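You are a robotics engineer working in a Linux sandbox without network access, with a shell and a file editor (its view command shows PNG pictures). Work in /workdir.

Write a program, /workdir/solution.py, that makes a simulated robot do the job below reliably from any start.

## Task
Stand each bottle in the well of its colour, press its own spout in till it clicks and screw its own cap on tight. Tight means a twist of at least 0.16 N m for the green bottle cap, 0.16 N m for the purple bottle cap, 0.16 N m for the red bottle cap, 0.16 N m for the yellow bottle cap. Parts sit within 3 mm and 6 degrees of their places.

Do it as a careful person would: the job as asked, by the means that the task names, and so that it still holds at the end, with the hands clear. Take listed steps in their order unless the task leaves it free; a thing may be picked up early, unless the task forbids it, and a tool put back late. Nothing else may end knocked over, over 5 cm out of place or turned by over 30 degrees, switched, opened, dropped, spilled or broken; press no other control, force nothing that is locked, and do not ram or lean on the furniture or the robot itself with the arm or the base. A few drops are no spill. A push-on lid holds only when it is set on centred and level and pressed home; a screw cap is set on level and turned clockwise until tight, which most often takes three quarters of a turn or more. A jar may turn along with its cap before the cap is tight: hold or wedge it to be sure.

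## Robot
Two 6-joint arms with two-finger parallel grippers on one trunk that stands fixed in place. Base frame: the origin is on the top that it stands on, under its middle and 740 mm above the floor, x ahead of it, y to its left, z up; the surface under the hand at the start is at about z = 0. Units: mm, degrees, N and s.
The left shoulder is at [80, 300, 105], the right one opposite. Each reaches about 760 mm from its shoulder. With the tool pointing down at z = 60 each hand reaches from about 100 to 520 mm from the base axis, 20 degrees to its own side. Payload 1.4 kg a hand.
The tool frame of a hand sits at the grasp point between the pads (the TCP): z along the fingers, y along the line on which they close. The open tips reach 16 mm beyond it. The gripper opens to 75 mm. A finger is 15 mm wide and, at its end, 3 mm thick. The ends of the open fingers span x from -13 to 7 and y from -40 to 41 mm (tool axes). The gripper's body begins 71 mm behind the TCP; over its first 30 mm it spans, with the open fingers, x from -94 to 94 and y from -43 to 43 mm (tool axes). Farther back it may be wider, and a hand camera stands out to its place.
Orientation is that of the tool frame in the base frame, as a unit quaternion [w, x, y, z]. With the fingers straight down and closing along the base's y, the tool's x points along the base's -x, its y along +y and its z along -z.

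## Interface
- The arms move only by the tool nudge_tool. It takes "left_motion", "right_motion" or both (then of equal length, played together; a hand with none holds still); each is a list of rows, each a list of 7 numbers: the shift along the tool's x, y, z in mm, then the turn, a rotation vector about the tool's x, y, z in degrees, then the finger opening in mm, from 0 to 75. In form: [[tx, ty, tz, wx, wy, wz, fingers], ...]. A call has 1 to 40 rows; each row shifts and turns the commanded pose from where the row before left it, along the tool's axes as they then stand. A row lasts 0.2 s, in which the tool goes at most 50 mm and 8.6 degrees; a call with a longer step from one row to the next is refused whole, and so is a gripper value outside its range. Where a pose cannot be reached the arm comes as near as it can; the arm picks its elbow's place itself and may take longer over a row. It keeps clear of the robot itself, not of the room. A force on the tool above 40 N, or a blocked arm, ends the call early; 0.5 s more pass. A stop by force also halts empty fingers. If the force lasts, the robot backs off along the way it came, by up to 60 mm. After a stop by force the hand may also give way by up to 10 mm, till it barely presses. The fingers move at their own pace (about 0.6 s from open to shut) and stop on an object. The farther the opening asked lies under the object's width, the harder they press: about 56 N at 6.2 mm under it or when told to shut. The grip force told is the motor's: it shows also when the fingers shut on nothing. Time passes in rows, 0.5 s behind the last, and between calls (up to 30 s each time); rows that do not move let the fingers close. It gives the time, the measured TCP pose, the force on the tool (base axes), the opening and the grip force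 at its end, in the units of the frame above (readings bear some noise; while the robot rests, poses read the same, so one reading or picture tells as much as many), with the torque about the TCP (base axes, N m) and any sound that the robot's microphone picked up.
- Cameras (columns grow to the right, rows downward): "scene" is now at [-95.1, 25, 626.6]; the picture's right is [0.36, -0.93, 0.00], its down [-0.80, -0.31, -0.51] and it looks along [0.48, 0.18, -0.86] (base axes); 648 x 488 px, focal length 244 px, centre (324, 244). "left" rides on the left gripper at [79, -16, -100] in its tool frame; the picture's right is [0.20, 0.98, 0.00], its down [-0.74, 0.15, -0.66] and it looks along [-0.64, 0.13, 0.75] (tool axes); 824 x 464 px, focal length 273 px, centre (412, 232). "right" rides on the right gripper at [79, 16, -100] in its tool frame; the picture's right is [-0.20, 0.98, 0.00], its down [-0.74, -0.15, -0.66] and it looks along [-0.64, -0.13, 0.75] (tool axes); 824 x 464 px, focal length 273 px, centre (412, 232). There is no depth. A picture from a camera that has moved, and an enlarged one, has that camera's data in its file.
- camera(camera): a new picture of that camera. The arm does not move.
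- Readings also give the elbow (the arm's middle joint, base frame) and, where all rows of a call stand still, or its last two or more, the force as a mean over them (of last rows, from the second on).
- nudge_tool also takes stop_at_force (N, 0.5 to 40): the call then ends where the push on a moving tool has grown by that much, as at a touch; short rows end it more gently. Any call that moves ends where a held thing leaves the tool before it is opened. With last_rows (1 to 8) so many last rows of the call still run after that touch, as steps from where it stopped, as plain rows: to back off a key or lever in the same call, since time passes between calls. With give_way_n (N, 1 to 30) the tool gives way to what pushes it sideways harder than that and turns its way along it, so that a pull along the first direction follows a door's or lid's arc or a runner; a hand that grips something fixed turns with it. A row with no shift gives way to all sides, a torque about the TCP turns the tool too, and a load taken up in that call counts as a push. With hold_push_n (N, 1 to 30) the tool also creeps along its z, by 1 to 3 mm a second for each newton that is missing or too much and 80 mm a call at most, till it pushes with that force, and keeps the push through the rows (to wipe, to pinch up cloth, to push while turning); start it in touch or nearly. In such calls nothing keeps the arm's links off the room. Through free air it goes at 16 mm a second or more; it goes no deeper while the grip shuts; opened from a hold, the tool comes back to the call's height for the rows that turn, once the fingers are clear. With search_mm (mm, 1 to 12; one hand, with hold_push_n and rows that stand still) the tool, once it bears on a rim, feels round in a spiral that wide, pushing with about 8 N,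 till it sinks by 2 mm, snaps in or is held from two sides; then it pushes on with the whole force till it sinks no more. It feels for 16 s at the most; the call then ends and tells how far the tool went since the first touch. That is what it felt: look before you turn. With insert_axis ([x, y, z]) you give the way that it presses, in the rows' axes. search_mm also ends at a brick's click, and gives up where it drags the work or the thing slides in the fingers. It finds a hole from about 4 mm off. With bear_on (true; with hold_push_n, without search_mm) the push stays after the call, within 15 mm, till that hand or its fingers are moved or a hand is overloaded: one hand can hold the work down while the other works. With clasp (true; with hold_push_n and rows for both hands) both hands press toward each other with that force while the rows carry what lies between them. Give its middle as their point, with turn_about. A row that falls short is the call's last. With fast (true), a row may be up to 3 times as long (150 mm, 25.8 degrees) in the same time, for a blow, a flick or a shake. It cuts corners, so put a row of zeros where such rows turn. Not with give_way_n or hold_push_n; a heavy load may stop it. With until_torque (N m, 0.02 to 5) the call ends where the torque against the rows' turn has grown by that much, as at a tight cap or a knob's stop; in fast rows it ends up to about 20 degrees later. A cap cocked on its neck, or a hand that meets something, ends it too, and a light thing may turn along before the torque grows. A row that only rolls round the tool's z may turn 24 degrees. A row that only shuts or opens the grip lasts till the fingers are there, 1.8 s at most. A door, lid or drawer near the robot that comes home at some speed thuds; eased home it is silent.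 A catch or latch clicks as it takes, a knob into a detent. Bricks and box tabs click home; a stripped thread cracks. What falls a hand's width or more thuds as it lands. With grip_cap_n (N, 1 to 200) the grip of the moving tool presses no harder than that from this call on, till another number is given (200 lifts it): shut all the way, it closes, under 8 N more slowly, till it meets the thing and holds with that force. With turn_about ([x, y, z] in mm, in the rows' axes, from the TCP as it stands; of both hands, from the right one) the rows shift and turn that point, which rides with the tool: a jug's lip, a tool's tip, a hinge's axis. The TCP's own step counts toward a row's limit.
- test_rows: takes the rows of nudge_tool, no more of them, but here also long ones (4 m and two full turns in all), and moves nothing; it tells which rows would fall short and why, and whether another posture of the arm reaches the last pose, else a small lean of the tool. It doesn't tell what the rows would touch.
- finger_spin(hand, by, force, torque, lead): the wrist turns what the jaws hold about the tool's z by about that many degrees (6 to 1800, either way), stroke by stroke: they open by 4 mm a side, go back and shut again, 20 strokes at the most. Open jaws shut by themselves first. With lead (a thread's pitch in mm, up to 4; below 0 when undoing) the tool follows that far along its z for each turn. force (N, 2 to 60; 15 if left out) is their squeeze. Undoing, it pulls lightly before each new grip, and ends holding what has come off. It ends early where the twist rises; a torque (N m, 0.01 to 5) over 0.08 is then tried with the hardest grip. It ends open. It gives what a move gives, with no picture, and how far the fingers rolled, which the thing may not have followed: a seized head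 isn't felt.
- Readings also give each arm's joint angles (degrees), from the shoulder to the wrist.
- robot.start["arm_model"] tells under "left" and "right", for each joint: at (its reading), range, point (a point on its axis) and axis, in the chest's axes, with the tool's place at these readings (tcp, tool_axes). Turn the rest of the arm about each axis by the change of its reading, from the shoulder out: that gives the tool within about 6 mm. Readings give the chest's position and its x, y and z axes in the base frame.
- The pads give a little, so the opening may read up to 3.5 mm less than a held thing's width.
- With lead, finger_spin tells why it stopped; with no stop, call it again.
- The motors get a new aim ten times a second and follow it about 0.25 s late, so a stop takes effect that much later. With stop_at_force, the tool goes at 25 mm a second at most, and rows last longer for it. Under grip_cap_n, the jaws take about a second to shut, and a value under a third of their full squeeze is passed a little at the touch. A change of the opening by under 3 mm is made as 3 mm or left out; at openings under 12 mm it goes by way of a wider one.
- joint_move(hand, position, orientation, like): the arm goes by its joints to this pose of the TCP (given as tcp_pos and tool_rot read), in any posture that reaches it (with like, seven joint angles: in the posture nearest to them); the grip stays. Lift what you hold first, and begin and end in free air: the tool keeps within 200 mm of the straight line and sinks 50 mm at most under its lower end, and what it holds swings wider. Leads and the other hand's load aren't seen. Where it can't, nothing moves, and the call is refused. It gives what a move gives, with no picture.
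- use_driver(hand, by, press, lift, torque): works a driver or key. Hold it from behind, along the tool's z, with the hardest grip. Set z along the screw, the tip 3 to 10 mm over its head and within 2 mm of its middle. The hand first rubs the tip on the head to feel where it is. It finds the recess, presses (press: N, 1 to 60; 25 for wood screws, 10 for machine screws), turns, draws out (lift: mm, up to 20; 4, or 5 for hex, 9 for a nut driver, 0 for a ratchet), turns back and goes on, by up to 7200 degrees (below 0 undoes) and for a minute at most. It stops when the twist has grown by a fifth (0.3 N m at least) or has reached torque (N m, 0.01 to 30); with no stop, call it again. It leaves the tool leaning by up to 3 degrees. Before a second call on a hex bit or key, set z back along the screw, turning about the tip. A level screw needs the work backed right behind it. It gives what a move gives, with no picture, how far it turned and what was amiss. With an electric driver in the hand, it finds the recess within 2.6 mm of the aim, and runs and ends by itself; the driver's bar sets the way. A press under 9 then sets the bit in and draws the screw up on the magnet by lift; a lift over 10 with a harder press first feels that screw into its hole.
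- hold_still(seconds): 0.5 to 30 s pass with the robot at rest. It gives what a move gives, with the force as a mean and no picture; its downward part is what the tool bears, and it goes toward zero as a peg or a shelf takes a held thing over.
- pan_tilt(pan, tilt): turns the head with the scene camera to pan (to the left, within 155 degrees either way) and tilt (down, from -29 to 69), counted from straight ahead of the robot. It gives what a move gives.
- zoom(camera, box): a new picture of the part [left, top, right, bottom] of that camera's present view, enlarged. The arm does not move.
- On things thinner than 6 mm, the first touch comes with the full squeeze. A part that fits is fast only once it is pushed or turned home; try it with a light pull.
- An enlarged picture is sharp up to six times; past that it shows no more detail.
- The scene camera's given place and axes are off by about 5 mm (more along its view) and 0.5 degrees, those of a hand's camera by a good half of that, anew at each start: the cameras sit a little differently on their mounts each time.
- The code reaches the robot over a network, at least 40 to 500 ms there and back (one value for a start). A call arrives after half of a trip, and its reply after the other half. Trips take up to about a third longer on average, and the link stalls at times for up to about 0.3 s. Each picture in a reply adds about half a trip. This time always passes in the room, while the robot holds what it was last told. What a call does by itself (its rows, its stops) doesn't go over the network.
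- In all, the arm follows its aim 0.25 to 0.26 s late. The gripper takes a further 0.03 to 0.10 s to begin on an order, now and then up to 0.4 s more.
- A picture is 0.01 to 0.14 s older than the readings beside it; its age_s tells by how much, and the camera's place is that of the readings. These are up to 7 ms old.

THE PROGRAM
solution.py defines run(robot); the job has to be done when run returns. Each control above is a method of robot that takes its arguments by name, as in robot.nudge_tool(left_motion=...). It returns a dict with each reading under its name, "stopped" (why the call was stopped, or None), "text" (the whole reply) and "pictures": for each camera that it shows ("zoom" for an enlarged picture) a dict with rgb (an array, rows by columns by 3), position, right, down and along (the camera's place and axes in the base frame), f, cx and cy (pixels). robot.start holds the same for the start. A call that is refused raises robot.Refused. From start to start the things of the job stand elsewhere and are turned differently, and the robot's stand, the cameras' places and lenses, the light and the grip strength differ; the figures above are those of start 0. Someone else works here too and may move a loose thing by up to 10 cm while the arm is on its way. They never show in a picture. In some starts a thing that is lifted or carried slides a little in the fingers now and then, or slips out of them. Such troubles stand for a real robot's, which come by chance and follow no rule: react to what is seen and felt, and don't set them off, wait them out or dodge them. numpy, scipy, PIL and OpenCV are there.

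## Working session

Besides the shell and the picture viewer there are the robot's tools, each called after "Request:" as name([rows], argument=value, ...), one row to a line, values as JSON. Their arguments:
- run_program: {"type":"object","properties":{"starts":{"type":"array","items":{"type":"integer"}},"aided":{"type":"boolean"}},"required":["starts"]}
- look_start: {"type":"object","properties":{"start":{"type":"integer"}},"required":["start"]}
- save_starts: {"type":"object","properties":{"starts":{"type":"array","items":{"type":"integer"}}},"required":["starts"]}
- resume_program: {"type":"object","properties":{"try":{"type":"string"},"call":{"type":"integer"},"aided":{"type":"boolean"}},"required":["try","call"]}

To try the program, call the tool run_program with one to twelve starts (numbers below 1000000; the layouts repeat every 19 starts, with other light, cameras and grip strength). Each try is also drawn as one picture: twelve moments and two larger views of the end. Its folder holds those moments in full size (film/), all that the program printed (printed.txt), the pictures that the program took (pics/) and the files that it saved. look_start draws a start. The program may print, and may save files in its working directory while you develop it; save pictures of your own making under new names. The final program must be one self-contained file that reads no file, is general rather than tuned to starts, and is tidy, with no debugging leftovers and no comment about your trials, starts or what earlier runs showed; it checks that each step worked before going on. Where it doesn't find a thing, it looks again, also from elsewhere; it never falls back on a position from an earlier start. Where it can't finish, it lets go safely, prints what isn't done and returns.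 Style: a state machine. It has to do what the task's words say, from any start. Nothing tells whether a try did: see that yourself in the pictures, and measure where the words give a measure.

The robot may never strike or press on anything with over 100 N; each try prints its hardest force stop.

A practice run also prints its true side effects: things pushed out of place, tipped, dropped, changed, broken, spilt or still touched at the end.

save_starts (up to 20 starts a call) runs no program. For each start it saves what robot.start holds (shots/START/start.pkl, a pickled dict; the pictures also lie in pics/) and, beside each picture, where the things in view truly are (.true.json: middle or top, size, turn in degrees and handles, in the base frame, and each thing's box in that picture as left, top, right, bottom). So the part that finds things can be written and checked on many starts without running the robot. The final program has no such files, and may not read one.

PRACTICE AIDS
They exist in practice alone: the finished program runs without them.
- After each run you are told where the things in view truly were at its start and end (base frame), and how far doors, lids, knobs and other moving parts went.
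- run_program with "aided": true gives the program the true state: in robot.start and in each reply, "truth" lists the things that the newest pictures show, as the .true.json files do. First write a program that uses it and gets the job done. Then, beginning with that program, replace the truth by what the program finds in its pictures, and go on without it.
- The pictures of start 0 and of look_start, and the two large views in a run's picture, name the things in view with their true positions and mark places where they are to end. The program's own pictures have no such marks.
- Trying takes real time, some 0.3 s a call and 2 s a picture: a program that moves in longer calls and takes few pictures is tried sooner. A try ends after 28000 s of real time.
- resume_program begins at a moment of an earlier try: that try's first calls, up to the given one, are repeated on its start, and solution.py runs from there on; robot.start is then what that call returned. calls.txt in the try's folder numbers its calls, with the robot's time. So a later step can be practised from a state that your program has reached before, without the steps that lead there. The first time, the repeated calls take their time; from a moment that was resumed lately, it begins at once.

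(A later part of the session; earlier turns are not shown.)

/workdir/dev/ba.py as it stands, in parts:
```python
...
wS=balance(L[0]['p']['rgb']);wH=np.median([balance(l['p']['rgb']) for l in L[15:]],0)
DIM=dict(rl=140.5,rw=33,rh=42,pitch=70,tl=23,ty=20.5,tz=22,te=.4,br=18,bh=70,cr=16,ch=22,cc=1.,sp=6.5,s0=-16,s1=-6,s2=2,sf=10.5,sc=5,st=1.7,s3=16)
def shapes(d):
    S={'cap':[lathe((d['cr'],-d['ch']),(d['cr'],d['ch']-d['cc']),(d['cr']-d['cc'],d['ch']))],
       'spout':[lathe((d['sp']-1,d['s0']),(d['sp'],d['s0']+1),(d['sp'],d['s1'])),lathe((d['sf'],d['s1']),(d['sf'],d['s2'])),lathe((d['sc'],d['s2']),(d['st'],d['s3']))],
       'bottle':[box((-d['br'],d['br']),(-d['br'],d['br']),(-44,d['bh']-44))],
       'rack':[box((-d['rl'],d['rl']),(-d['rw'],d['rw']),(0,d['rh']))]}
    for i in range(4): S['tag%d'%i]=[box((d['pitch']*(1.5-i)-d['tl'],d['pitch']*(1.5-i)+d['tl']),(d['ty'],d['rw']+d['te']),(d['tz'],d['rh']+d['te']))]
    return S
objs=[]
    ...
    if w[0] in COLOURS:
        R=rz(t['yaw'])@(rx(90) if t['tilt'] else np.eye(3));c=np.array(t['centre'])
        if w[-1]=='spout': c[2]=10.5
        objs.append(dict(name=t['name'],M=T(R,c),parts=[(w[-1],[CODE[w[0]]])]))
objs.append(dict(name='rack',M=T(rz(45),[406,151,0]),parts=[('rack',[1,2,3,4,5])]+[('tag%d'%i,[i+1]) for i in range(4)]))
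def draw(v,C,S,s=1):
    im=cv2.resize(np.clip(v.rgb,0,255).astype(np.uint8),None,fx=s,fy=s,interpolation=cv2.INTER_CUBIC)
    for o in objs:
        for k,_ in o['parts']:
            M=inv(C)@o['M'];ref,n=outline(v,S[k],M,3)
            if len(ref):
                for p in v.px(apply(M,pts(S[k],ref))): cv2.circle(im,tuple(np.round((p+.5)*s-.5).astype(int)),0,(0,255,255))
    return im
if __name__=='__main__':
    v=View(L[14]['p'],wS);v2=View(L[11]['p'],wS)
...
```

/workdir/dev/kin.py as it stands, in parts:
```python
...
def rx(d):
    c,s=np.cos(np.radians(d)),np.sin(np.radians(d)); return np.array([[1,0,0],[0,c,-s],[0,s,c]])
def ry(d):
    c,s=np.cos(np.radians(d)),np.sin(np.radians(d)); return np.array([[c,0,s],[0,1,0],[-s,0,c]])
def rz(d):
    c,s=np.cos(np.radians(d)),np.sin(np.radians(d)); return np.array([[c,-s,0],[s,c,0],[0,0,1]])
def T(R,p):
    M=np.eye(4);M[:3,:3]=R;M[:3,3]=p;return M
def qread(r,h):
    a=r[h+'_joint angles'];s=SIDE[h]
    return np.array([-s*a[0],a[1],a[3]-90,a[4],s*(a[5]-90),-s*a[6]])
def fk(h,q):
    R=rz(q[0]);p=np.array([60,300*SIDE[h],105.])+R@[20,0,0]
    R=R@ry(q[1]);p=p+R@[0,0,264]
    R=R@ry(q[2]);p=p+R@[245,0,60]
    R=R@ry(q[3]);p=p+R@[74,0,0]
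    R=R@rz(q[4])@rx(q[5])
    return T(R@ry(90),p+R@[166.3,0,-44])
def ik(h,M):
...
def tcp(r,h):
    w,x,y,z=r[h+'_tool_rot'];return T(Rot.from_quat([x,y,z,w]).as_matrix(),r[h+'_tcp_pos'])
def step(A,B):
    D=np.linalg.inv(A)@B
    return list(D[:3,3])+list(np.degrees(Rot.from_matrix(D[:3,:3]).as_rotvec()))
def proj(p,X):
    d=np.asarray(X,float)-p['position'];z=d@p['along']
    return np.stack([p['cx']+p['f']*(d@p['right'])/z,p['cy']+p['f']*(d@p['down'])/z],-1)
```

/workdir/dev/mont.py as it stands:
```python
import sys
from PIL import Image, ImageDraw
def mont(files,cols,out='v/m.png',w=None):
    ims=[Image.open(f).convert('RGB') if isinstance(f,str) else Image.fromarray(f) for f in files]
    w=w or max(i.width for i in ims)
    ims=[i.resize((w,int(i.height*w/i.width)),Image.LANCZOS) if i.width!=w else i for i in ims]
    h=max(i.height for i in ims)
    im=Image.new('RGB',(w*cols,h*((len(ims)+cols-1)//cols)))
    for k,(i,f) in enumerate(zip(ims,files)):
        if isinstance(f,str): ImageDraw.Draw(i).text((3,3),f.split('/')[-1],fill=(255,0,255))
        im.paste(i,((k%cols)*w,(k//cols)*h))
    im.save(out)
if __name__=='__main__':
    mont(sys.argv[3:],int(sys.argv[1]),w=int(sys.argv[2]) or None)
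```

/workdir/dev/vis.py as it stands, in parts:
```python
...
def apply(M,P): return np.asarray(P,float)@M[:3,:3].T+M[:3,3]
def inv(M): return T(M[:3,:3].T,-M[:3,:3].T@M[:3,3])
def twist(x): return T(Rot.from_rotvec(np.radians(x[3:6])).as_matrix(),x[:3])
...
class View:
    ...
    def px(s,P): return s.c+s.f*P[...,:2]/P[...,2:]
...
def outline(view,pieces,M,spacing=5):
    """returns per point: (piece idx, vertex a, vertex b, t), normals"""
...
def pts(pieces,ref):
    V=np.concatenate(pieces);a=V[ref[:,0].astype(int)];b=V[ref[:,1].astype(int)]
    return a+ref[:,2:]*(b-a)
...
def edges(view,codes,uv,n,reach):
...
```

View /workdir/v/m.png

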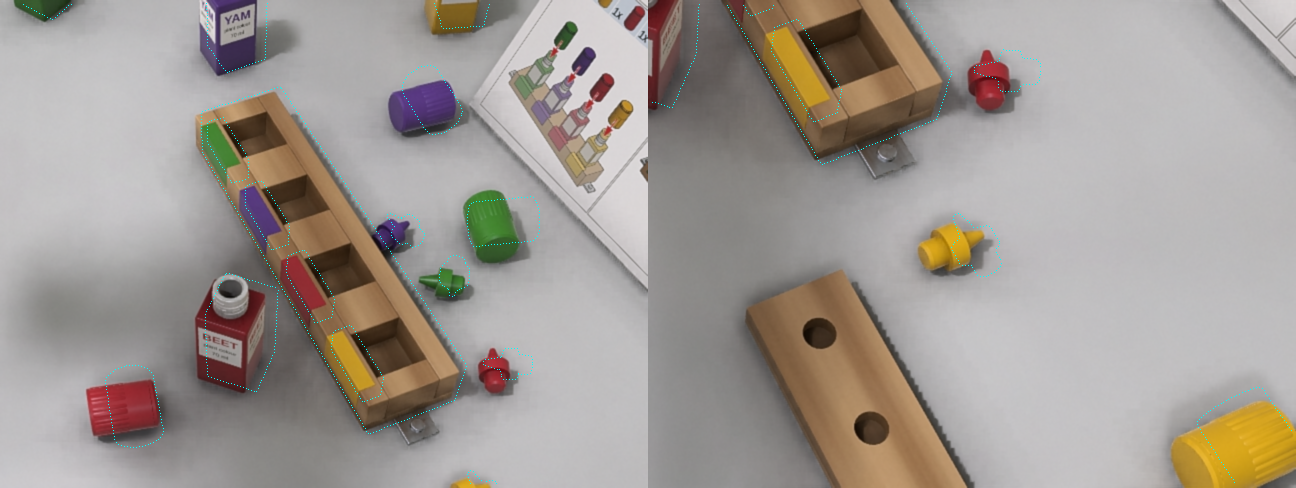

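```bash
cd /workdir; sed -i "s/(rx(90) if t\['tilt'\]/(ry(-90) if t['tilt']/" dev/ba.py; sed -i '/^if __name__/,$d' dev/ba.py; cat >> dev/ba.py <<'EOF'
def coarse(v,C,S,rng):
    P=[];K=[]
    for o in objs:
        for k,codes in o['parts']:
            if k=='rack': continue
            V=np.concatenate(S[k]);c=V.mean(0);V=c+0.6*(V[np.linspace(0,len(V)-1,8).astype(int)]-c)
            P.append(apply(inv(C)@o['M'],V));K+=[codes[0]]*8
    P=np.concatenate(P);K=np.array(K);k=P[:,2]>20;P=P[k];K=K[k]
    dt=np.stack([cv2.distanceTransform((v.label!=c).astype(np.uint8),cv2.DIST_L2,3) for c in range(5)])
    X=np.zeros(6);
    for sc in (1,.5,.25,.12):
        xs=X+np.random.default_rng(0).normal(size=(3000,6))*rng*sc
        Q=np.einsum('nij,pj->npi',Rot.from_rotvec(np.radians(xs[:,3:])).as_matrix(),P)+xs[:,None,:3]
        uv=np.round(v.px(Q)).astype(int);H,W=v.label.shape
        ins=(uv>=0).all(2)&(uv[...,0]<W)&(uv[...,1]<H)
        d=np.where(ins,dt[K[None],uv[...,1].clip(0,H-1),uv[...,0].clip(0,W-1)],99)
        X=xs[(np.minimum(d,8*sc+2).sum(1)+((xs/rng)**2).sum(1)).argmin()]
    return C@inv(twist(X))
def measure(v,C,S,reach):
    out=[]
    for oi,o in enumerate(objs):
        for k,codes in o['parts']:
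            M=inv(C)@o['M'];ref,n=outline(v,S[k],M,5)
            if not len(ref): continue
            at,ok,lum=edges(v,codes,v.px(apply(M,pts(S[k],ref))),n,reach)
            ok&=lum>80
            if ok.sum()>4: out.append((oi,k,ref[ok],n[ok],at[ok]))
    return out
def resid(v,C,S,ms,Ms=None):
    return np.concatenate([((v.px(apply(inv(C)@(Ms[oi] if Ms else objs[oi]['M']),pts(S[k],ref)))-at)*n).sum(1) for oi,k,ref,n,at in ms]+[np.zeros(0)])
def refine(vs,C,S,reaches=(10,6,4,3)):
    for reach in reaches:
        ms=[measure(v,C,S,reach) for v in vs]
        f=lambda x:np.concatenate([resid(v,C@twist(x),S,m) for v,m in zip(vs,ms)]+[x*.05])
        r=least_squares(f,np.zeros(6),loss='cauchy',f_scale=reach/4,max_nfev=12);C=C@twist(r.x)
    return C,np.median(np.abs(r.fun)),len(r.fun)
if __name__=='__main__':
    S=shapes(DIM)
    sv=[View(l['p'],wS) for l in L[1:15]];hv=[View(l['p'],wH) for l in L[15:]]
    rack=objs.pop()
    C=coarse(sv[-1],sv[-1].pose,S,np.array([4,4,4,.5,.5,.5]));C,e,n=refine(sv,C,S);print(step(sv[0].pose,C)@np.eye(6),e,n)
    objs.append(rack);rack['M'][:3,3]+=[0,5,0]
    for reach in (12,8,5,3):
        ms=[m for m in measure(sv[-1],C,S,reach) if m[0]==12]
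        r=least_squares(lambda x:resid(sv[-1],C,S,ms,{12:rack['M']@twist([x[0],x[1],0,0,0,x[2]])}),np.zeros(3),loss='cauchy');rack['M']=rack['M']@twist([r.x[0],r.x[1],0,0,0,r.x[2]])
    print(rack['M'])
    Cs=[C]
    for v in hv:
        C=coarse(v,v.pose,S,np.array([5,5,5,3,3,3]));C,e,n=refine([v],C,S);Cs.append(C)
    groups=[sv]+[[v] for v in hv]
    keys=[k for k in DIM if k not in('te','cc')];M0=[o['M'].copy() for o in objs]
    for it in range(5):
        S=shapes(DIM)
        ms=[[measure(v,C,S,3) for v in g] for g,C in zip(groups,Cs)]
        nd=len(keys);no=3*len(objs);ng=nd+no
        H=np.zeros((ng+6*len(Cs),)*2);b=np.zeros(len(H));tot=[]
        def unpack(x):
            d=dict(DIM)
            for k,a in zip(keys,x): d[k]+=a
            return d,[T(rz(y[2])@o['M'][:3,:3],o['M'][:3,3]+[y[0],y[1],0]) for o,y in zip(objs,x[nd:ng].reshape(-1,3))]
        pert=[unpack(np.eye(ng)[i]*.01) for i in range(ng)];pert=[(shapes(d),M) for d,M in pert]
        for gi,(g,C,m) in enumerate(zip(groups,Cs,ms)):
            F=lambda C,S,Ms:np.concatenate([resid(v,C,S,mm,Ms) for v,mm in zip(g,m)])
            r=F(C,S,None);J=np.column_stack([(F(C,S2,M2)-r)/.01 for S2,M2 in pert]+[(F(C@twist(np.eye(6)[i]*.01),S,None)-r)/.01 for i in range(6)])
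            w=1/(1+(r/.5)**2);ix=np.r_[:ng,ng+6*gi:ng+6*gi+6]
            H[np.ix_(ix,ix)]+=J.T@(w[:,None]*J);b[ix]-=J.T@(w*r);tot.append(np.median(np.abs(r)))
        for oi in range(12):
            for j in range(2): i=nd+3*oi+j;H[i,i]+=300;b[i]+=300*(M0[oi][j,3]-objs[oi]['M'][j,3])
        x=np.linalg.solve(H+np.eye(len(H))*.1,b)
        d,Ms=unpack(x);DIM.update(d)
        for o,M in zip(objs,Ms): o['M']=M
        Cs=[C@twist(x[ng+6*i:ng+6*i+6]) for i,C in enumerate(Cs)]
        print(np.median(tot),{k:round(float(a),2) for k,a in DIM.items()})
    print(np.array(tot));print(objs[-1]['M'],step(sv[0].pose,Cs[0])@np.eye(6))
    pickle.dump((DIM,objs,Cs,tot),open('dev/ba.pkl','wb'))
    S=shapes(DIM);mont([draw(sv[-1],Cs[0],S)[:464],draw(hv[1],Cs[2],S),draw(hv[8],Cs[9],S),draw(hv[12],Cs[13],S)],2)
EOF
time python3 dev/ba.py
```

```text
[-0.06 -0.83 -6.12  0.04  0.57 -0.34] 0.5525016806393678 1974
[[  0.7   -0.71   0.   406.86]
 [  0.71   0.7    0.   148.62]
 [  0.     0.     1.     0.  ]
 [  0.     0.     0.     1.  ]]
0.6020265444824723 {'rl': 141.79, 'rw': 33.19, 'rh': 39.21, 'pitch': 70.69, 'tl': 23.04, 'ty': 21.05, 'tz': 19.04, 'te': 0.4, 'br': 17.65, 'bh': 69.51, 'cr': 15.95, 'ch': 21.93, 'cc': 1.0, 'sp': 6.65, 's0': -15.88, 's1': -6.28, 's2': 2.46, 'sf': 10.3, 'sc': 5.52, 'st': 1.82, 's3': 15.52}
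0.507675828861584 {'rl': 142.82, 'rw': 33.37, 'rh': 36.68, 'pitch': 71.21, 'tl': 23.15, 'ty': 21.53, 'tz': 16.45, 'te': 0.4, 'br': 17.45, 'bh': 69.15, 'cr': 15.9, 'ch': 21.91, 'cc': 1.0, 'sp': 6.72, 's0': -15.8, 's1': -6.41, 's2': 2.64, 'sf': 10.22, 'sc': 5.69, 'st': 1.85, 's3': 15.45}
0.47712212985127284 {'rl': 143.73, 'rw': 33.51, 'rh': 34.09, 'pitch': 71.62, 'tl': 23.39, 'ty': 21.98, 'tz': 13.55, 'te': 0.4, 'br': 17.34, 'bh': 68.91, 'cr': 15.88, 'ch': 21.89, 'cc': 1.0, 'sp': 6.76, 's0': -15.76, 's1': -6.42, 's2': 2.71, 'sf': 10.19, 'sc': 5.78, 'st': 1.82, 's3': 15.5}
0.39371266213045525 {'rl': 144.29, 'rw': 33.58, 'rh': 32.44, 'pitch': 71.85, 'tl': 23.54, 'ty': 22.2, 'tz': 11.66, 'te': 0.4, 'br': 17.3, 'bh': 68.78, 'cr': 15.85, 'ch': 21.88, 'cc': 1.0, 'sp': 6.77, 's0': -15.76, 's1': -6.41, 's2': 2.73, 'sf': 10.17, 'sc': 5.76, 'st': 1.82, 's3': 15.51}
0.2726065665084717 {'rl': 144.55, 'rw': 33.63, 'rh': 31.75, 'pitch': 71.96, 'tl': 23.65, 'ty': 22.29, 'tz': 10.96, 'te': 0.4, 'br': 17.3, 'bh': 68.76, 'cr': 15.85, 'ch': 21.86, 'cc': 1.0, 'sp': 6.77, 's0': -15.75, 's1': -6.38, 's2': 2.75, 'sf': 10.17, 'sc': 5.77, 'st': 1.81, 's3': 15.55}
[0.26 0.32 0.25 0.29 0.24 0.21 0.24 0.15 0.3  0.2  0.27 0.26 0.26 0.27 0.28 0.3  0.32 0.34 0.3  0.26 0.24 0.28 0.26 0.27 0.27 0.22 0.31 0.25 0.3  0.29 0.35 0.34 0.38
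 0.26 0.3  0.32 0.27 0.22 0.27 0.23 0.22 0.3  0.27 0.33 0.29 0.36 0.29 0.27 0.27 0.26 0.26 0.36 0.28 0.28 0.37]
[[  0.71  -0.71   0.   415.46]
 [  0.71   0.71   0.   149.81]
 [  0.     0.     1.     0.  ]
 [  0.     0.     0.     1.  ]] [ 3.25  1.36 -4.88  0.22  0.37 -0.32]
real	0m23.093s
user	0m27.481s
sys	0m0.871s
```

```bash
cd /workdir; sed -i 's/rl=140.5,rw=33,rh=42,pitch=70,tl=23,ty=20.5,tz=22/rl=144.6,rw=33.7,rh=31.5,pitch=72,tl=23.7,ty=22.3,tz=11/; s/\[406,151,0\]/[415.5,145,0]/; s/range(5):$/range(8):/' dev/ba.py; python3 dev/ba.py | tail -9; cat > dev/err.py <<'EOF'
exec(open('dev/ba.py').read().split("if __name__")[0])
DIM,objs,Cs,tot=pickle.load(open('dev/ba.pkl','rb'))
rows=[]
for l,C in zip(L[15:],Cs[1:]):
    v=View(l['p'],wH);q=qread(l['r'],'left');M=fk('left',q)
    X=inv(tcp(l['r'],'left'))@v.pose
    rows.append((l['tag'],q,C,X,v.pose))
X=rows[0][3];print(X)
for tag,q,C,_,Cr in rows[:18]:
    Mt=C@inv(X);Mr=Cr@inv(X)
    print(f'{tag:7}',q.round(0),'dq',ik('left',Mt)-ik('left',Mr),'dp',Mt[:3,3]-Mr[:3,3])
Q=np.array([ik('left',r[4]@inv(X)) for r in rows])
def model(x,q): return fk('left',q+x[:6])@X@twist(x[6:12])
f=lambda x:np.concatenate([np.array(step(model(x,q),r[2]))*[1,1,1,3,3,3] for q,r in zip(Q,rows)])
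r=least_squares(f,np.zeros(12),loss='soft_l1');print(r.x,np.sqrt((r.fun.reshape(-1,6)**2).mean(0))/[1,1,1,3,3,3])
X2=X@twist(r.x[6:])
dq=np.array([ik('left',rr[2]@inv(X2))-q for q,rr in zip(Q,rows)])
print(dq.mean(0),dq.std(0))
for q,d,rr in zip(Q,dq,rows): print(rr[0][:6],q.round(0),d)
EOF
python3 dev/err.py
```

```text
0.14726692420006804 {'rl': 144.63, 'rw': 33.67, 'rh': 31.49, 'pitch': 71.96, 'tl': 23.77, 'ty': 22.31, 'tz': 10.79, 'te': 0.4, 'br': 17.3, 'bh': 68.74, 'cr': 15.85, 'ch': 21.86, 'cc': 1.0, 'sp': 6.74, 's0': -15.76, 's1': -6.33, 's2': 2.8, 'sf': 10.16, 'sc': 5.75, 'st': 1.82, 's3': 15.58}
0.1457844822648528 {'rl': 144.63, 'rw': 33.67, 'rh': 31.49, 'pitch': 71.96, 'tl': 23.77, 'ty': 22.31, 'tz': 10.79, 'te': 0.4, 'br': 17.3, 'bh': 68.75, 'cr': 15.85, 'ch': 21.86, 'cc': 1.0, 'sp': 6.74, 's0': -15.77, 's1': -6.32, 's2': 2.81, 'sf': 10.16, 'sc': 5.75, 'st': 1.82, 's3': 15.59}
0.14722634851740862 {'rl': 144.63, 'rw': 33.67, 'rh': 31.49, 'pitch': 71.96, 'tl': 23.77, 'ty': 22.3, 'tz': 10.79, 'te': 0.4, 'br': 17.3, 'bh': 68.75, 'cr': 15.85, 'ch': 21.86, 'cc': 1.0, 'sp': 6.75, 's0': -15.77, 's1': -6.33, 's2': 2.81, 'sf': 10.16, 'sc': 5.75, 'st': 1.82, 's3': 15.59}
[0.16 0.17 0.27 0.26 0.13 0.14 0.13 0.14 0.14 0.15 0.12 0.13 0.12 0.19 0.11 0.24 0.15 0.16 0.14 0.15 0.15 0.23 0.14 0.15 0.14 0.21 0.13 0.17 0.13 0.14 0.14 0.21 0.22
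 0.18 0.28 0.31 0.25 0.16 0.13 0.11 0.14 0.13 0.14 0.16 0.3  0.13 0.14 0.15 0.14 0.12 0.12 0.15 0.18 0.17 0.17]
[[  0.71  -0.71   0.   415.71]
 [  0.71   0.71   0.   149.86]
 [  0.     0.     1.     0.  ]
 [  0.     0.     0.     1.  ]] [ 3.3   0.97 -5.05  0.19  0.36 -0.31]
[[   0.2    -0.74   -0.64   79.36]
 [   0.98    0.15    0.13  -16.38]
 [   0.     -0.66    0.75 -100.06]
 [   0.      0.      0.      1.  ]]
hand    [-10. -19.  28.  66. -38.  28.] dq [ 0.09  2.   -1.41  0.83  0.09 -1.62] dp [ 2.89 -0.86  0.33]
hand    [-32.  27. -17.  84. -11. -44.] dq [ 1.27  2.07 -2.29  1.74  0.41 -0.5 ] dp [ 7.77  5.25 -2.57]
hand    [-14. -25.  40.  42. -36. -34.] dq [ 1.22  2.58 -1.16  0.9  -0.58 -0.17] dp [ 5.94  2.48 -3.24]
hand    [-15.   9.  -6.  84. -10. 108.] dq [-0.29  0.62 -0.48  1.4  -0.05 -1.94] dp [-5.21 -0.04 -1.71]
back4   [-15.   9.  -6.  84. -10. 108.] dq [-0.27  0.62 -0.45  1.36 -0.   -1.94] dp [-5.08  0.2  -1.94]
back-4  [-15.  10.  -5.  84. -10. 109.] dq [-0.35  0.71 -0.5   1.4  -0.08 -1.86] dp [-5.11 -0.47 -2.09]
hand    [-42.  23.   3.  68.  51.  78.] dq [ 0.61  1.18 -0.2   0.22 -0.1  -0.98] dp [ 1.31  3.54 -6.28]
hand    [-24. -15.  20.  75.  -5.  81.] dq [-0.59  0.94 -0.25  0.88  0.08 -2.01] dp [-3.88 -0.92 -3.  ]
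hand    [-25.  -1.  32.  19.  24. 108.] dq [-0.07  1.55 -0.34  0.64 -0.04 -1.61] dp [ -0.26  -0.12 -10.38]
hand    [-53.  -2.   7.  72.  24.  32.] dq [ 0.87  1.18 -0.4   0.6  -0.21 -0.68] dp [ 2.03  2.59 -3.98]
back4   [-53.  -3.   7.  72.  24.  32.] dq [ 0.85  1.26 -0.54  0.7  -0.17 -0.71] dp [ 2.12  2.4  -3.65]
back-4  [-54.  -2.   8.  72.  24.  31.] dq [ 0.7   1.32 -0.51  0.61 -0.2  -0.69] dp [ 1.82  1.53 -4.05]
hand    [-36.   4.  13.  84.  25.   3.] dq [ 0.97  1.74 -1.22  0.13  0.02 -0.48] dp [ 5.27  0.21 -2.15]
hand    [-26.   1.   2.  72. -11.  11.] dq [ 0.45  1.98 -1.77  1.5  -0.04 -0.96] dp [ 2.49  0.43 -1.6 ]
hand    [-33.  22. -12.  72.  -4. -98.] dq [ 1.61  0.82 -0.48  1.44  0.08 -0.09] dp [ 4.45 11.   -4.12]
hand    [-10. -16.  18.  62. -14.  42.] dq [-0.18  1.7  -1.22  1.11 -0.07 -1.66] dp [ 0.22 -2.05 -2.12]
back4   [-10. -16.  18.  62. -14.  41.] dq [ 0.02  1.66 -1.19  1.06 -0.03 -1.67] dp [ 0.51 -1.07 -2.1 ]
back-4  [-10. -16.  19.  62. -15.  41.] dq [-0.25  1.65 -1.15  1.04 -0.05 -1.73] dp [ 0.09 -2.33 -2.14]
[ 0.71  0.59 -0.54  1.48 -0.19  0.66 -3.57  1.78  5.93  0.    1.07 -1.21] [1.09 1.23 1.04 0.27 0.21 0.16]
[ 0.82  0.65 -0.64  1.47 -0.24  0.93] [0.22 0.36 0.6  0.58 0.26 0.3 ]
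hand [-10. -19.  29.  66. -38.  27.] [ 1.    1.   -0.87  1.98 -0.12  1.12]
hand [-32.  27. -17.  84. -11. -44.] [ 0.73  1.39 -2.28  2.28  0.35  0.55]
hand [-14. -25.  40.  42. -36. -34.] [ 0.96  1.08 -0.74  1.77 -0.45  1.15]
hand [-15.   9.  -5.  84. -10. 108.] [ 0.78  0.94 -1.39  2.2  -0.07  0.76]
back4 [-15.   9.  -5.  84. -10. 108.] [ 0.8   0.94 -1.36  2.16 -0.03  0.76]
back-4 [-15.   9.  -5.  84. -10. 108.] [ 0.72  1.04 -1.42  2.2  -0.08  0.84]
hand [-42.  23.   3.  68.  51.  78.] [ 0.7   0.53 -0.71  1.28 -0.11  0.77]
hand [-24. -15.  20.  75.  -5.  81.] [ 0.85  0.57 -0.58  1.7  -0.15  1.03]
hand [-25.  -1.  32.  18.  24. 108.] [ 0.61  0.62 -0.44  1.45 -0.47  0.56]
hand [-53.  -2.   7.  72.  24.  32.] [ 0.97  0.02  0.08  1.22 -0.24  1.05]
back4 [-53.  -2.   7.  72.  24.  31.] [ 0.95  0.1  -0.06  1.32 -0.2   1.01]
back-4 [-54.  -2.   8.  73.  25.  31.] [ 0.79  0.16 -0.03  1.25 -0.23  1.02]
hand [-36.   4.  13.  83.  25.   3.] [ 0.56  0.71 -0.93  1.05 -0.07  0.7 ]
hand [-25.   1.   2.  72. -11.  11.] [ 0.58  0.75 -0.92  1.91 -0.09  0.78]
hand [-33.  22. -12.  72.  -4. -98.] [ 0.87  1.16 -1.83  2.38  0.17  0.79]
hand [-10. -16.  18.  62. -14.  41.] [ 0.71  0.65 -0.57  1.72 -0.44  0.78]
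back4 [-10. -16.  18.  62. -14.  41.] [ 0.9   0.6  -0.54  1.67 -0.41  0.77]
back-4 [-10. -16.  19.  62. -15.  41.] [ 0.64  0.6  -0.51  1.67 -0.42  0.73]
hand [-34. -13.  35.  50.  43. 102.] [ 0.91  0.36 -0.1   0.69 -0.31  1.06]
hand [-61.   4.  11.  84.  28.  44.] [ 0.93  0.15 -0.07  0.96  0.18  0.8 ]
hand [-45.  -4.  13.  79.  21.  98.] [ 0.91  0.39 -0.44  1.44 -0.04  1.11]
hand [-18. -27.  33.  49. -15.  -7.] [ 0.99  0.68 -0.36  1.36 -0.49  0.92]
back4 [-18. -27.  33.  49. -14.  -7.] [ 1.15  0.65 -0.39  1.45 -0.54  0.97]
back-4 [-17. -26.  34.  49. -15.  -7.] [ 0.93  0.68 -0.38  1.41 -0.5   0.92]
hand [-21.   9.   4.  79. -31. -99.] [ 0.92  1.55 -2.05  2.41  0.45  0.78]
hand [-25.  -4.  11.  66.  23.  15.] [ 0.6   0.66 -0.64  1.37 -0.47  0.63]
hand [-41.   9.  -8.  76.   1. -11.] [ 0.75  0.7  -0.85  1.83  0.06  0.69]
hand [-45. -28.  47.  47.  37.  73.] [ 1.2   0.13  0.25  0.47 -0.55  1.44]
back4 [-45. -28.  47.  46.  37.  74.] [ 1.26  0.16  0.23  0.51 -0.5   1.39]
back-4 [-45. -28.  47.  47.  36.  73.] [ 1.09  0.15  0.26  0.45 -0.56  1.48]
hand [-55.  16. -11.  86.  33. -23.] [ 0.76  0.42 -0.33  1.08  0.03  0.77]
hand [-52.  29.  -5.  58.  59.  83.] [ 0.51  0.46 -0.33  0.96 -0.13  1.07]
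hand [-46. -13.  22.  50.  20. -52.] [ 0.78  0.45 -0.26  1.16 -0.35  1.07]
hand [ -8.  18.  -9.  69. -41. -16.] [ 0.66  0.77 -0.54  1.35 -0.43  0.79]
back4 [ -7.  18.  -9.  69. -41. -15.] [ 0.67  0.93 -1.19  1.89 -0.1   0.6 ]
back-4 [ -7.  19.  -9.  70. -42. -15.] [ 0.68  0.75 -0.47  1.38 -0.54  0.84]
hand [-23.  13.  -9.  83.   2. 103.] [ 0.81  0.89 -1.35  2.13 -0.13  0.72]
hand [-52. -23.  44.  38.  37. 104.] [ 1.43 -0.01  0.39  0.5  -0.66  1.62]
hand [-44.  -7.  28.  70.  34.  76.] [ 0.82  0.38 -0.3   0.91 -0.02  1.1 ]
hand [-39. -26.  49.  44.  45. 103.] [ 1.07  0.26  0.1   0.19 -0.58  1.67]
back4 [-39. -26.  50.  43.  46. 104.] [ 1.3   0.21  0.03  0.41 -0.56  1.61]
back-4 [-39. -27.  50.  44.  45. 104.] [ 1.16  0.24  0.07  0.29 -0.61  1.66]
hand [-22.  -9.  14.  72. -14.  38.] [ 0.89  0.76 -0.89  1.95 -0.17  1.05]
hand [-37.  32. -17.  76.  39. 100.] [ 0.54  1.06 -1.54  2.17  0.11  0.4 ]
hand [-26. -22.  38.  43.  25.  87.] [ 0.8   0.48 -0.13  1.   -0.7   0.91]
hand [-18.   0.  10.  67. -19. 100.] [ 0.78  0.85 -1.    2.13 -0.11  0.93]
back4 [-18.   0.  10.  67. -19. 101.] [ 0.84  0.9  -1.01  2.1  -0.08  0.89]
back-4 [-18.   1.  10.  67. -19. 101.] [ 0.69  0.88 -1.06  2.18 -0.1   0.91]
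hand [-35.  -6.  20.  56.  24.  74.] [ 0.78  0.42 -0.31  1.35 -0.31  0.75]
hand [-27.  21.  -5.  82.  29.  67.] [ 0.36  0.94 -1.48  1.72 -0.13  0.41]
hand [-19. -23.  33.  46. -13.  14.] [ 0.81  0.76 -0.57  1.66 -0.44  0.87]
hand [  9.  -8.  26.  54. -57.   7.] [ 0.37  1.1  -0.98  1.85 -0.27  0.7 ]
back4 [  9.  -8.  26.  54. -56.   6.] [ 0.67  1.12 -0.97  1.85 -0.3   0.77]
back-4 [  9.  -8.  26.  54. -57.   6.] [ 0.37  1.13 -1.01  1.8  -0.29  0.66]
```

View /workdir/v/m.png

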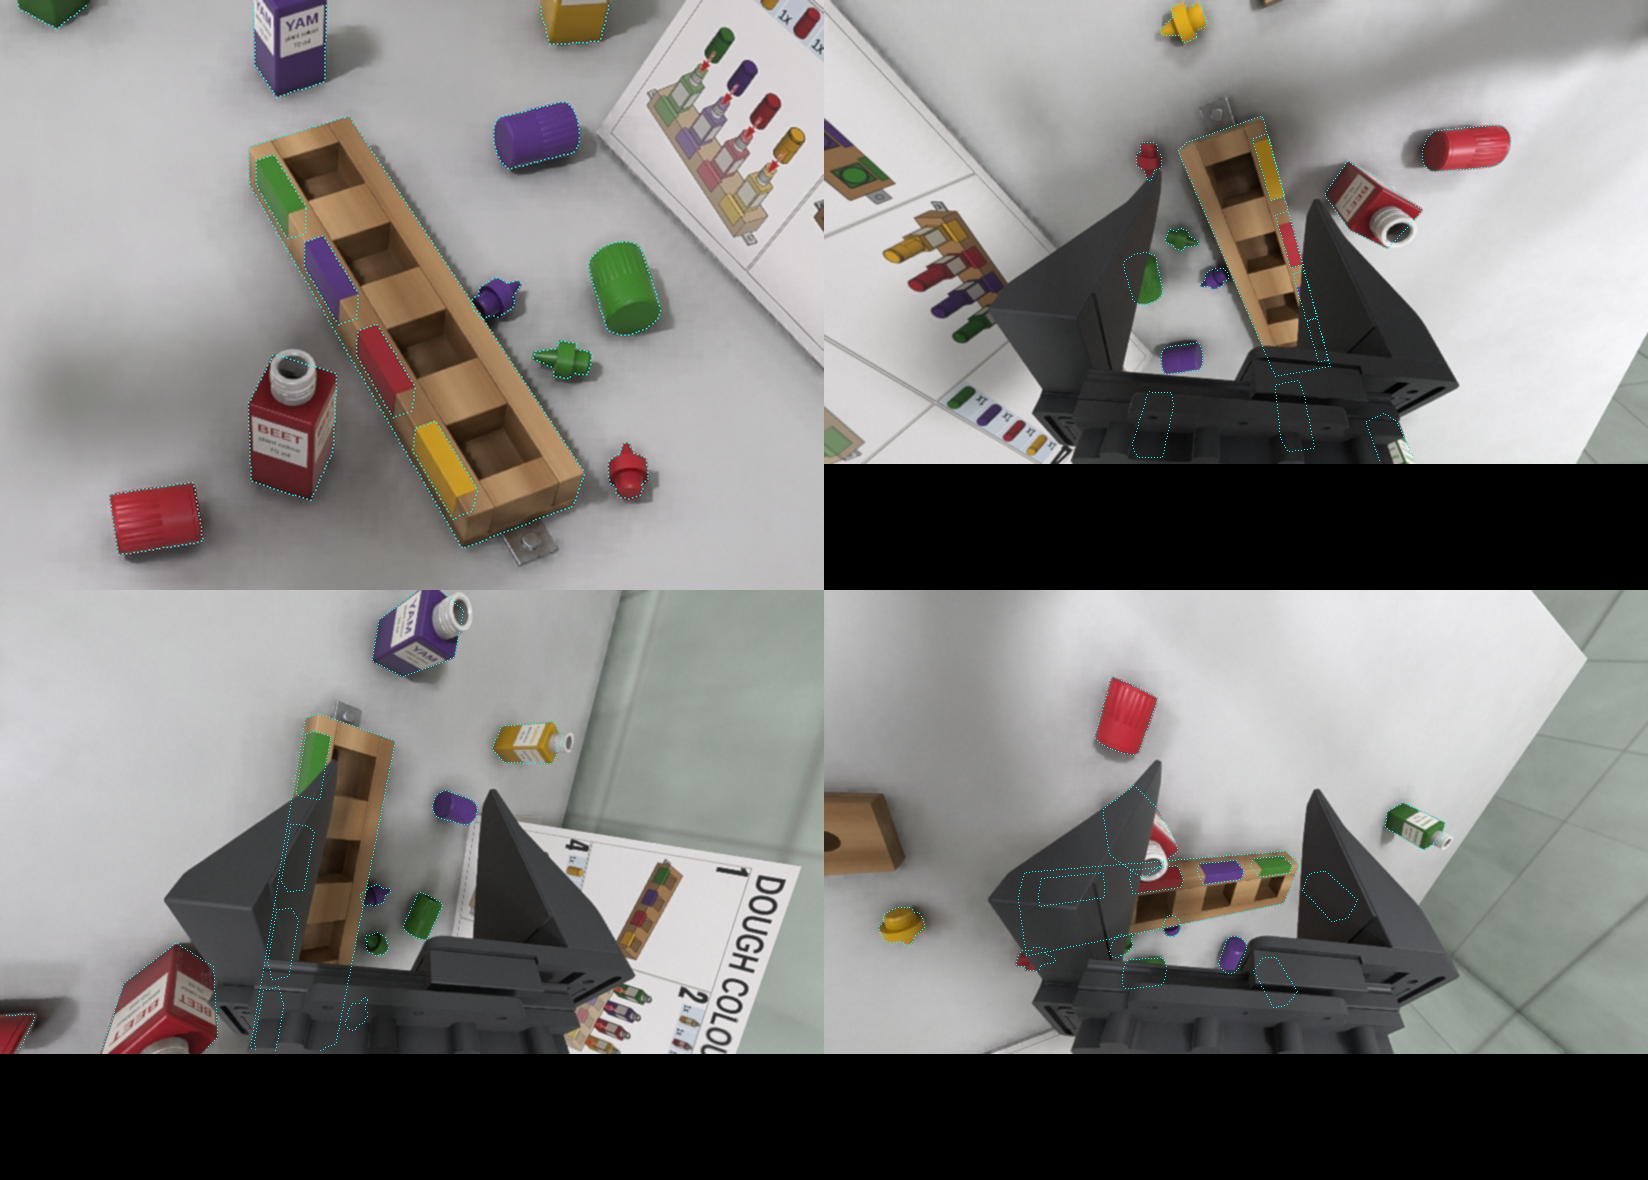

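```bash
cd /workdir; cat > dev/err2.py <<'EOF'
exec(open('dev/ba.py').read().split("if __name__")[0])
DIM,objs,Cs,tot=pickle.load(open('dev/ba.pkl','rb'))
obs=[]
for l,C,t in zip(L[15:],Cs[1:],tot[1:]):
    v=View(l['p'],wH);X=inv(tcp(l['r'],'left'))@v.pose
    if t<.2: obs.append((l['tag'],v.pose,C))
Q=[ik('left',o[1]@inv(X)) for o in obs]
def frames(q,dl=np.zeros(8),tl=np.zeros(10)):
    F=[];R=rz(q[0]);p=np.array([60,300,105.]);F.append((p,R[:,2]))
    p=p+R@[20+dl[0],dl[5],0];R=R@rx(tl[0])@ry(q[1]);F.append((p,R[:,1]))
    p=p+R@[0,0,264+dl[1]];R=R@rx(tl[1])@rz(tl[2])@ry(q[2]);F.append((p,R[:,1]))
    p=p+R@[245+dl[2],0,60];R=R@rx(tl[3])@rz(tl[4])@ry(q[3]);F.append((p,R[:,1]))
    p=p+R@[74+dl[3],0,0];R=R@rx(tl[5])@rz(q[4]);F.append((p,R[:,2]))
    R=R@ry(tl[6])@rx(q[5]);F.append((p,R[:,0]))
    return F,T(R@ry(90),p+R@[166.3,0,-44])
def torque(q):
    F,M=frames(q)
    ms=[(1,1.3,(F[1][0]+F[2][0])/2),(2,1.0,(F[2][0]+F[3][0])/2),(3,.45,F[4][0]),(4,.4,F[4][0]),(5,.6,apply(M,[-40,0,-90]))]
    return np.array([sum(np.cross(c-F[j][0],[0,0,-9.81e-3*m])@F[j][1] for k,m,c in ms if k>=j) for j in range(6)])
TQ=[torque(q) for q in Q];print(np.array(TQ).min(0),np.array(TQ).max(0))
G=dict(off=6,cam=6,sag=6,play=6,base=6,len=8,tilt=10,gain=6,flex=2)
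def fit(use,show=True):
    idx={};n=0
    for k in use: idx[k]=slice(n,n+G[k]);n+=G[k]
    def model(x,q,tq):
        g=lambda k:x[idx[k]] if k in idx else np.zeros(G[k])
        qq=q+g('off')+g('sag')*tq+g('play')*np.tanh(tq/.05)+g('gain')*q/100
        M=frames(qq,g('len'),g('tilt'))[1]
        up=M[2,:3]
        B=T(np.eye(3),[60,300,0])
        return B@twist(g('base'))@inv(B)@M@twist([0,0,0,g('flex')[0]*up[1],-g('flex')[1]*up[0],0])@twist(g('cam'))@X
    f=lambda x:np.concatenate([np.array(step(model(x,q,t),o[2]))*[1,1,1,4,4,4] for q,t,o in zip(Q,TQ,obs)]+[x*.15])
    r=least_squares(f,np.zeros(n),loss='soft_l1',f_scale=.5);e=r.fun[:-n].reshape(-1,6)/[1,1,1,4,4,4]
    print(use,'rms',np.sqrt((e**2).mean(0)))
    for k in use: print('     ',k,r.x[idx[k]])
for use in (['off','cam','sag'],['off','cam','sag','base'],['off','cam','sag','play'],['off','cam','sag','len','tilt'],['off','cam','sag','gain'],['off','cam','sag','flex'],list(G)): fit(use)
EOF
python3 dev/err2.py
```

```text
[ 0.    1.6   4.51 -0.3  -0.36 -0.01] [0.   7.73 5.64 0.96 0.36 0.02]
['off', 'cam', 'sag'] rms [0.68 1.15 0.93 0.19 0.2  0.19]
      off [ 0.67  0.37 -4.38  1.73 -0.24 -0.27]
      cam [-5.22  0.58  3.99  0.02  0.09 -0.7 ]
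      sag [-0.    0.03  0.73 -0.35  0.48 -1.19]
['off', 'cam', 'sag', 'base'] rms [0.3  0.36 0.3  0.08 0.09 0.07]
      off [ 0.04 -0.07 -0.21  1.92 -0.1  -0.98]
      cam [-5.53 -0.59  1.27  0.11 -0.06 -0.52]
      sag [-0.    0.04  0.02  0.38  0.78  1.9 ]
      base [ 7.98  1.13 -3.57 -0.08 -0.51  0.04]
['off', 'cam', 'sag', 'play'] rms [0.71 1.16 0.85 0.18 0.17 0.17]
      off [ 0.68  0.19 -2.45  1.61 -0.26 -0.26]
      cam [-5.16  0.55  3.85  0.01  0.1  -0.67]
      sag [-0.    0.04  0.83 -0.8   0.21 -0.08]
      play [-0.    0.19 -2.45  0.36  0.05 -0.08]
['off', 'cam', 'sag', 'len', 'tilt'] rms [0.59 0.85 0.76 0.1  0.1  0.09]
      off [ 0.18 -0.47 -0.02  1.46 -0.15 -0.81]
      cam [-5.53 -0.29  3.61  0.1  -0.06 -0.59]
      sag [0.   0.03 0.06 0.31 0.12 0.48]
      len [ 1.95  0.73  2.76 -0.42 -0.    2.83 -0.    0.  ]
      tilt [-0.04  0.   -0.07  0.23 -0.03 -0.16  0.01  0.    0.    0.  ]
['off', 'cam', 'sag', 'gain'] rms [0.71 1.11 0.58 0.21 0.17 0.19]
      off [ 0.65  0.14 -3.22 -0.72 -0.16 -0.37]
      cam [-5.21  0.24  3.95  0.06 -0.03 -0.55]
      sag [ 0.    0.11  0.44  0.91 -1.95 -3.57]
      gain [-0.04 -0.59  1.24  3.13 -1.6  -0.05]
['off', 'cam', 'sag', 'flex'] rms [0.77 1.03 0.7  0.17 0.22 0.15]
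      off [ 0.68  0.53 -4.52  2.02 -0.09 -1.65]
      cam [-5.33  1.14  4.89  0.13  0.01  0.68]
      sag [ 0.    0.02  0.68 -0.06  1.69  0.64]
      flex [-0.98 -0.31]
['off', 'cam', 'sag', 'play', 'base', 'len', 'tilt', 'gain', 'flex'] rms [0.27 0.33 0.27 0.06 0.08 0.06]
      off [-0.1  -0.05 -0.18  1.34  0.09 -0.93]
      cam [-5.45 -0.57  1.61  0.09 -0.08 -0.49]
      sag [-0.    0.08  0.06  0.41 -0.56  0.01]
      play [-0.   -0.05 -0.18  0.14  0.12  0.07]
      base [ 7.72  0.99 -1.88 -0.11 -0.6  -0.1 ]
      len [ 0.07 -0.65 -0.13 -0.1  -0.    0.5  -0.    0.  ]
      tilt [-0.11 -0.2   0.08  0.05  0.21  0.07  0.01  0.    0.    0.  ]
      gain [-0.3  -0.36  0.22  0.46 -0.8  -0.06]
      flex [-0.12 -0.09]
```

```bash
cd /workdir
cat > dev/g0.py <<'EOF'
exec(open('dev/kin.py').read());exec(open('dev/vis.py').read())
import json,sys,pickle;sys.path.insert(0,'dev')
from mont import mont
from PIL import Image
def load(f):
    p={k:np.array(v) for k,v in json.load(open(f+'.json')).items()};p['rgb']=np.array(Image.open(f+'.png').convert('RGB'));return p
def rect(p,O,u,v,ur,vr,s,grid=10,gam=1):
    a,b=np.meshgrid(np.arange(ur[0],ur[1],1/s),np.arange(vr[1],vr[0],-1/s))
    uv=proj(p,O+a[...,None]*u+b[...,None]*v).astype(np.float32)-.5
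    r=cv2.remap((255*(p['rgb']/255)**gam).astype(np.uint8),uv[...,0],uv[...,1],cv2.INTER_CUBIC)
    for i in range(ur[0],ur[1],grid):
        for j in range(vr[0],vr[1],grid):
            cv2.circle(r,(int((i-ur[0])*s),int((vr[1]-j)*s)),2 if (i%(5*grid)==0 and j%(5*grid)==0) else 0,(255,255,0) if i==j==0 else (255,0,255),-1)
    return r
if __name__=='__main__':
    M=fk('left',[-20,-10,0,10,-70,0]);a=rect(load('runs/004_start3/pics/006_zoom'),apply(M,[0,-37.5,0]),M[:3,2],-M[:3,0],(-200,40),(-110,130),2.7,gam=.6)
    M=fk('left',[-20,-10,0,10,-70,-90]);b=rect(load('runs/004_start3/pics/017_zoom'),apply(M,[7,0,0]),M[:3,2],-M[:3,1],(-200,40),(-120,120),2.7,gam=.6)
    p=pickle.load(open('runs/005_start0/log.pkl','rb'))['log'][0]['p']
    R=T(rz(45),[415.7,149.9,0]);c=rect(p,R[:3,3],R[:3,0],R[:3,1],(-900,900),(-900,900),.36,100)
    mont([a,b,c],3)
EOF
python3 dev/g0.py
```

```text
(no output)
```

View /workdir/v/m.png

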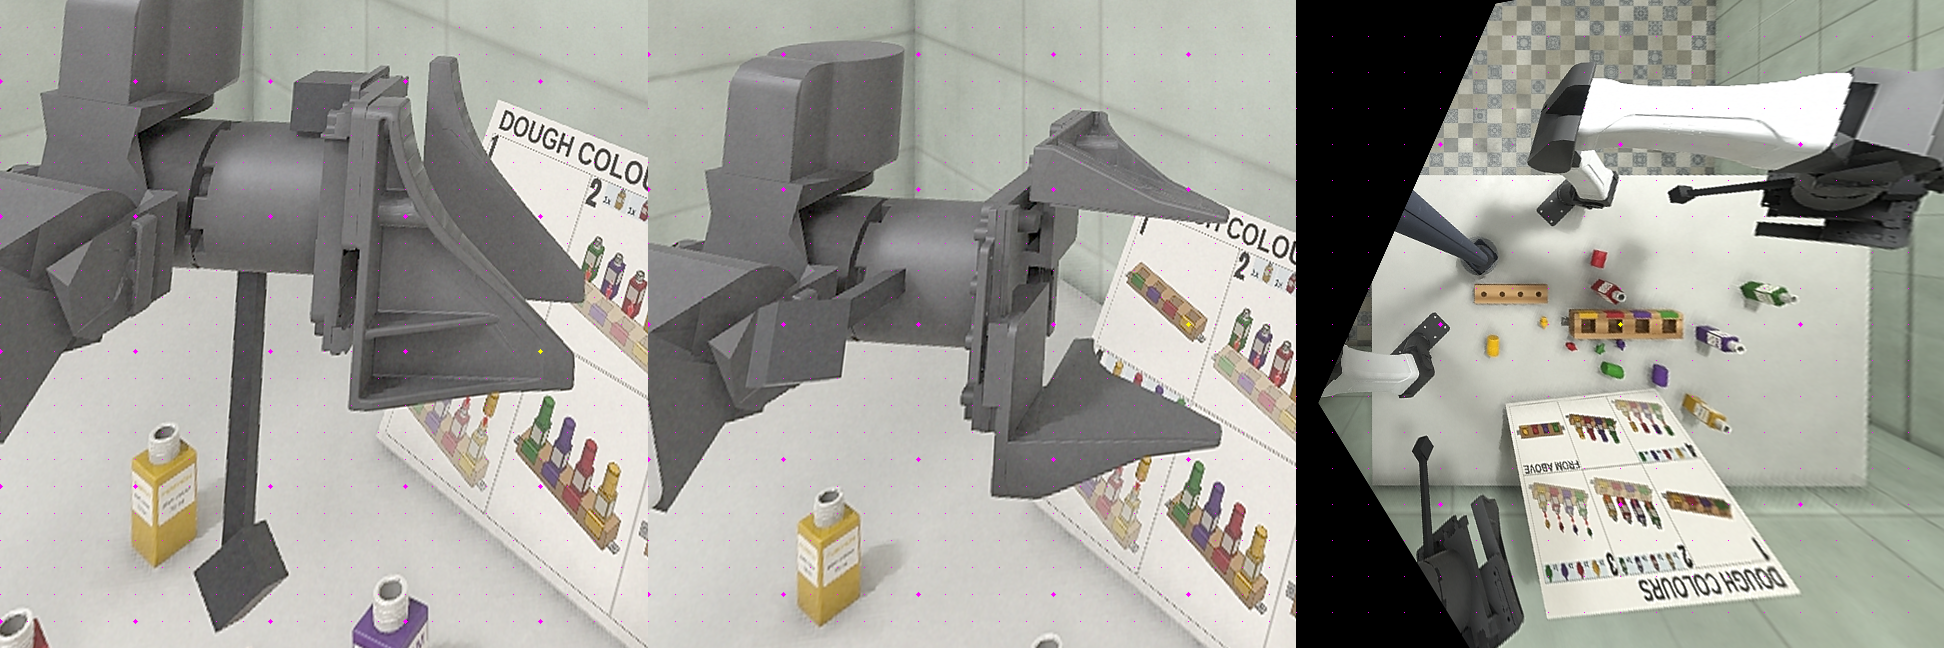

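```bash
cd /workdir
cat > dev/p3.py <<'EOF'
import pickle
np.set_printoptions(precision=1,suppress=True,linewidth=170)
def run(robot):
    r=robot.start;h='left'
    cmd=[tcp(r,h)];log=[]
    def play(Ms,g=75,**k):
        Ms=[cmd[0]]+Ms;rows=[step(a,b)+[g] for a,b in zip(Ms,Ms[1:])];cmd[0]=Ms[-1]
        for i in range(0,len(rows),40): r=robot.nudge_tool(**{h+'_motion':[[float(v) for v in x] for x in rows[i:i+40]]},**k)
        return r
    def goq(q,g=75):
        q0=ik(h,cmd[0]);q=np.array(q,float);n=int(np.ceil(np.abs(q-q0).max()/4))+1
        return play([fk(h,q0+(q-q0)*(i+1)/n) for i in range(n)]+[fk(h,q)]*2,g)
    def err(r,M): return np.r_[tcp(r,h)[:3,3]-M[:3,3],np.degrees(Rot.from_matrix(tcp(r,h)[:3,:3]@M[:3,:3].T).as_rotvec())]
    def mag(e): return '%.1f/%.2f'%(np.linalg.norm(e[:3]),np.linalg.norm(e[3:]))
    rng=np.random.default_rng(0)
    q0=np.array([-20,-5,15,45,0,0.]);goq(q0)
    for mode in ('still','int','qdither','qdither2','qdither+int'):
        for t in range(5):
            q=q0+rng.uniform(-1,1,6)*[8,5,5,8,20,30];M=fk(h,q);r=goq(q);out=[mag(err(r,M))];b=np.zeros(6)
            for k in range(4):
                if 'int' in mode and (k or mode=='int'): b-=0.7*(ik(h,tcp(r,h))-q)
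                if mode in('still','int'): r=play([fk(h,q+b)]*3)
                else:
                    amp=np.array([.5,.6,.6,1.3,.8,.8])*(1.6 if mode=='qdither2' else 1)
                    r=play([fk(h,q+b+amp*a) for a in (1,1,-.8,-.8,.6,.6,-.45,-.45,.3,.3,-.15,-.15,0,0)])
                out.append(mag(err(r,M)))
            print(mode,out,(ik(h,tcp(r,h))-q)*10)
    goq(q0);q=q0.copy()
    for j in range(6):
        o=[]
        for d in [.2]*8+[-.2]*10+[.2]*2:
            q[j]+=d;r=play([fk(h,q)]*2);o.append(ik(h,tcp(r,h))[j]-q0[j])
        print(j,np.array(o)*10)
    goq([-20,0,15,70,0,0])
    for g in (75,50,25,0):
        r=play([cmd[0]]*6,g);print(g,r[h+'_grip_width'],r[h+'_finger_force'])
        log.append((g,r[h+'_grip_width'],tcp(r,h),[robot.camera(camera=h)['pictures'][h],robot.zoom(camera=h,box=[310,130,516,246])['pictures']['zoom']]))
    pickle.dump(log,open('log.pkl','wb'))
    M=T(ry(180),[250,330,120]);goq(ik(h,M),0);M=T(ry(180),[250,330,35]);r=goq(ik(h,M),0);print('above',err(r,M))
    r=play([T(ry(180),[250,330,35-2*i]) for i in range(1,16)],0,stop_at_force=6);print(r['text'][:600])
    r=robot.nudge_tool(left_motion=[[0,0,-10,0,0,0,0]]*2+[[0]*7]*2);print(r[h+'_tcp_pos'],r[h+'_force'])
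    r=robot.nudge_tool(left_motion=[[0]*7]*20,hold_push_n=10);print(r['text'][:600])
    r=robot.nudge_tool(left_motion=[[0,0,-10,0,0,0,0]]*2+[[0]*7]*2);print(r[h+'_tcp_pos'],r[h+'_force'])
    r=robot.nudge_tool(left_motion=[[0]*7]*3,hold_push_n=15,search_mm=3);print(r['text'][:600])
    r=robot.nudge_tool(left_motion=[[0,0,-10,0,0,0,0]]*2+[[0]*7]*2);print(r[h+'_tcp_pos'],r[h+'_force'])
EOF
cat dev/kin.py dev/p3.py > solution.py
```

```text
(no output)
```

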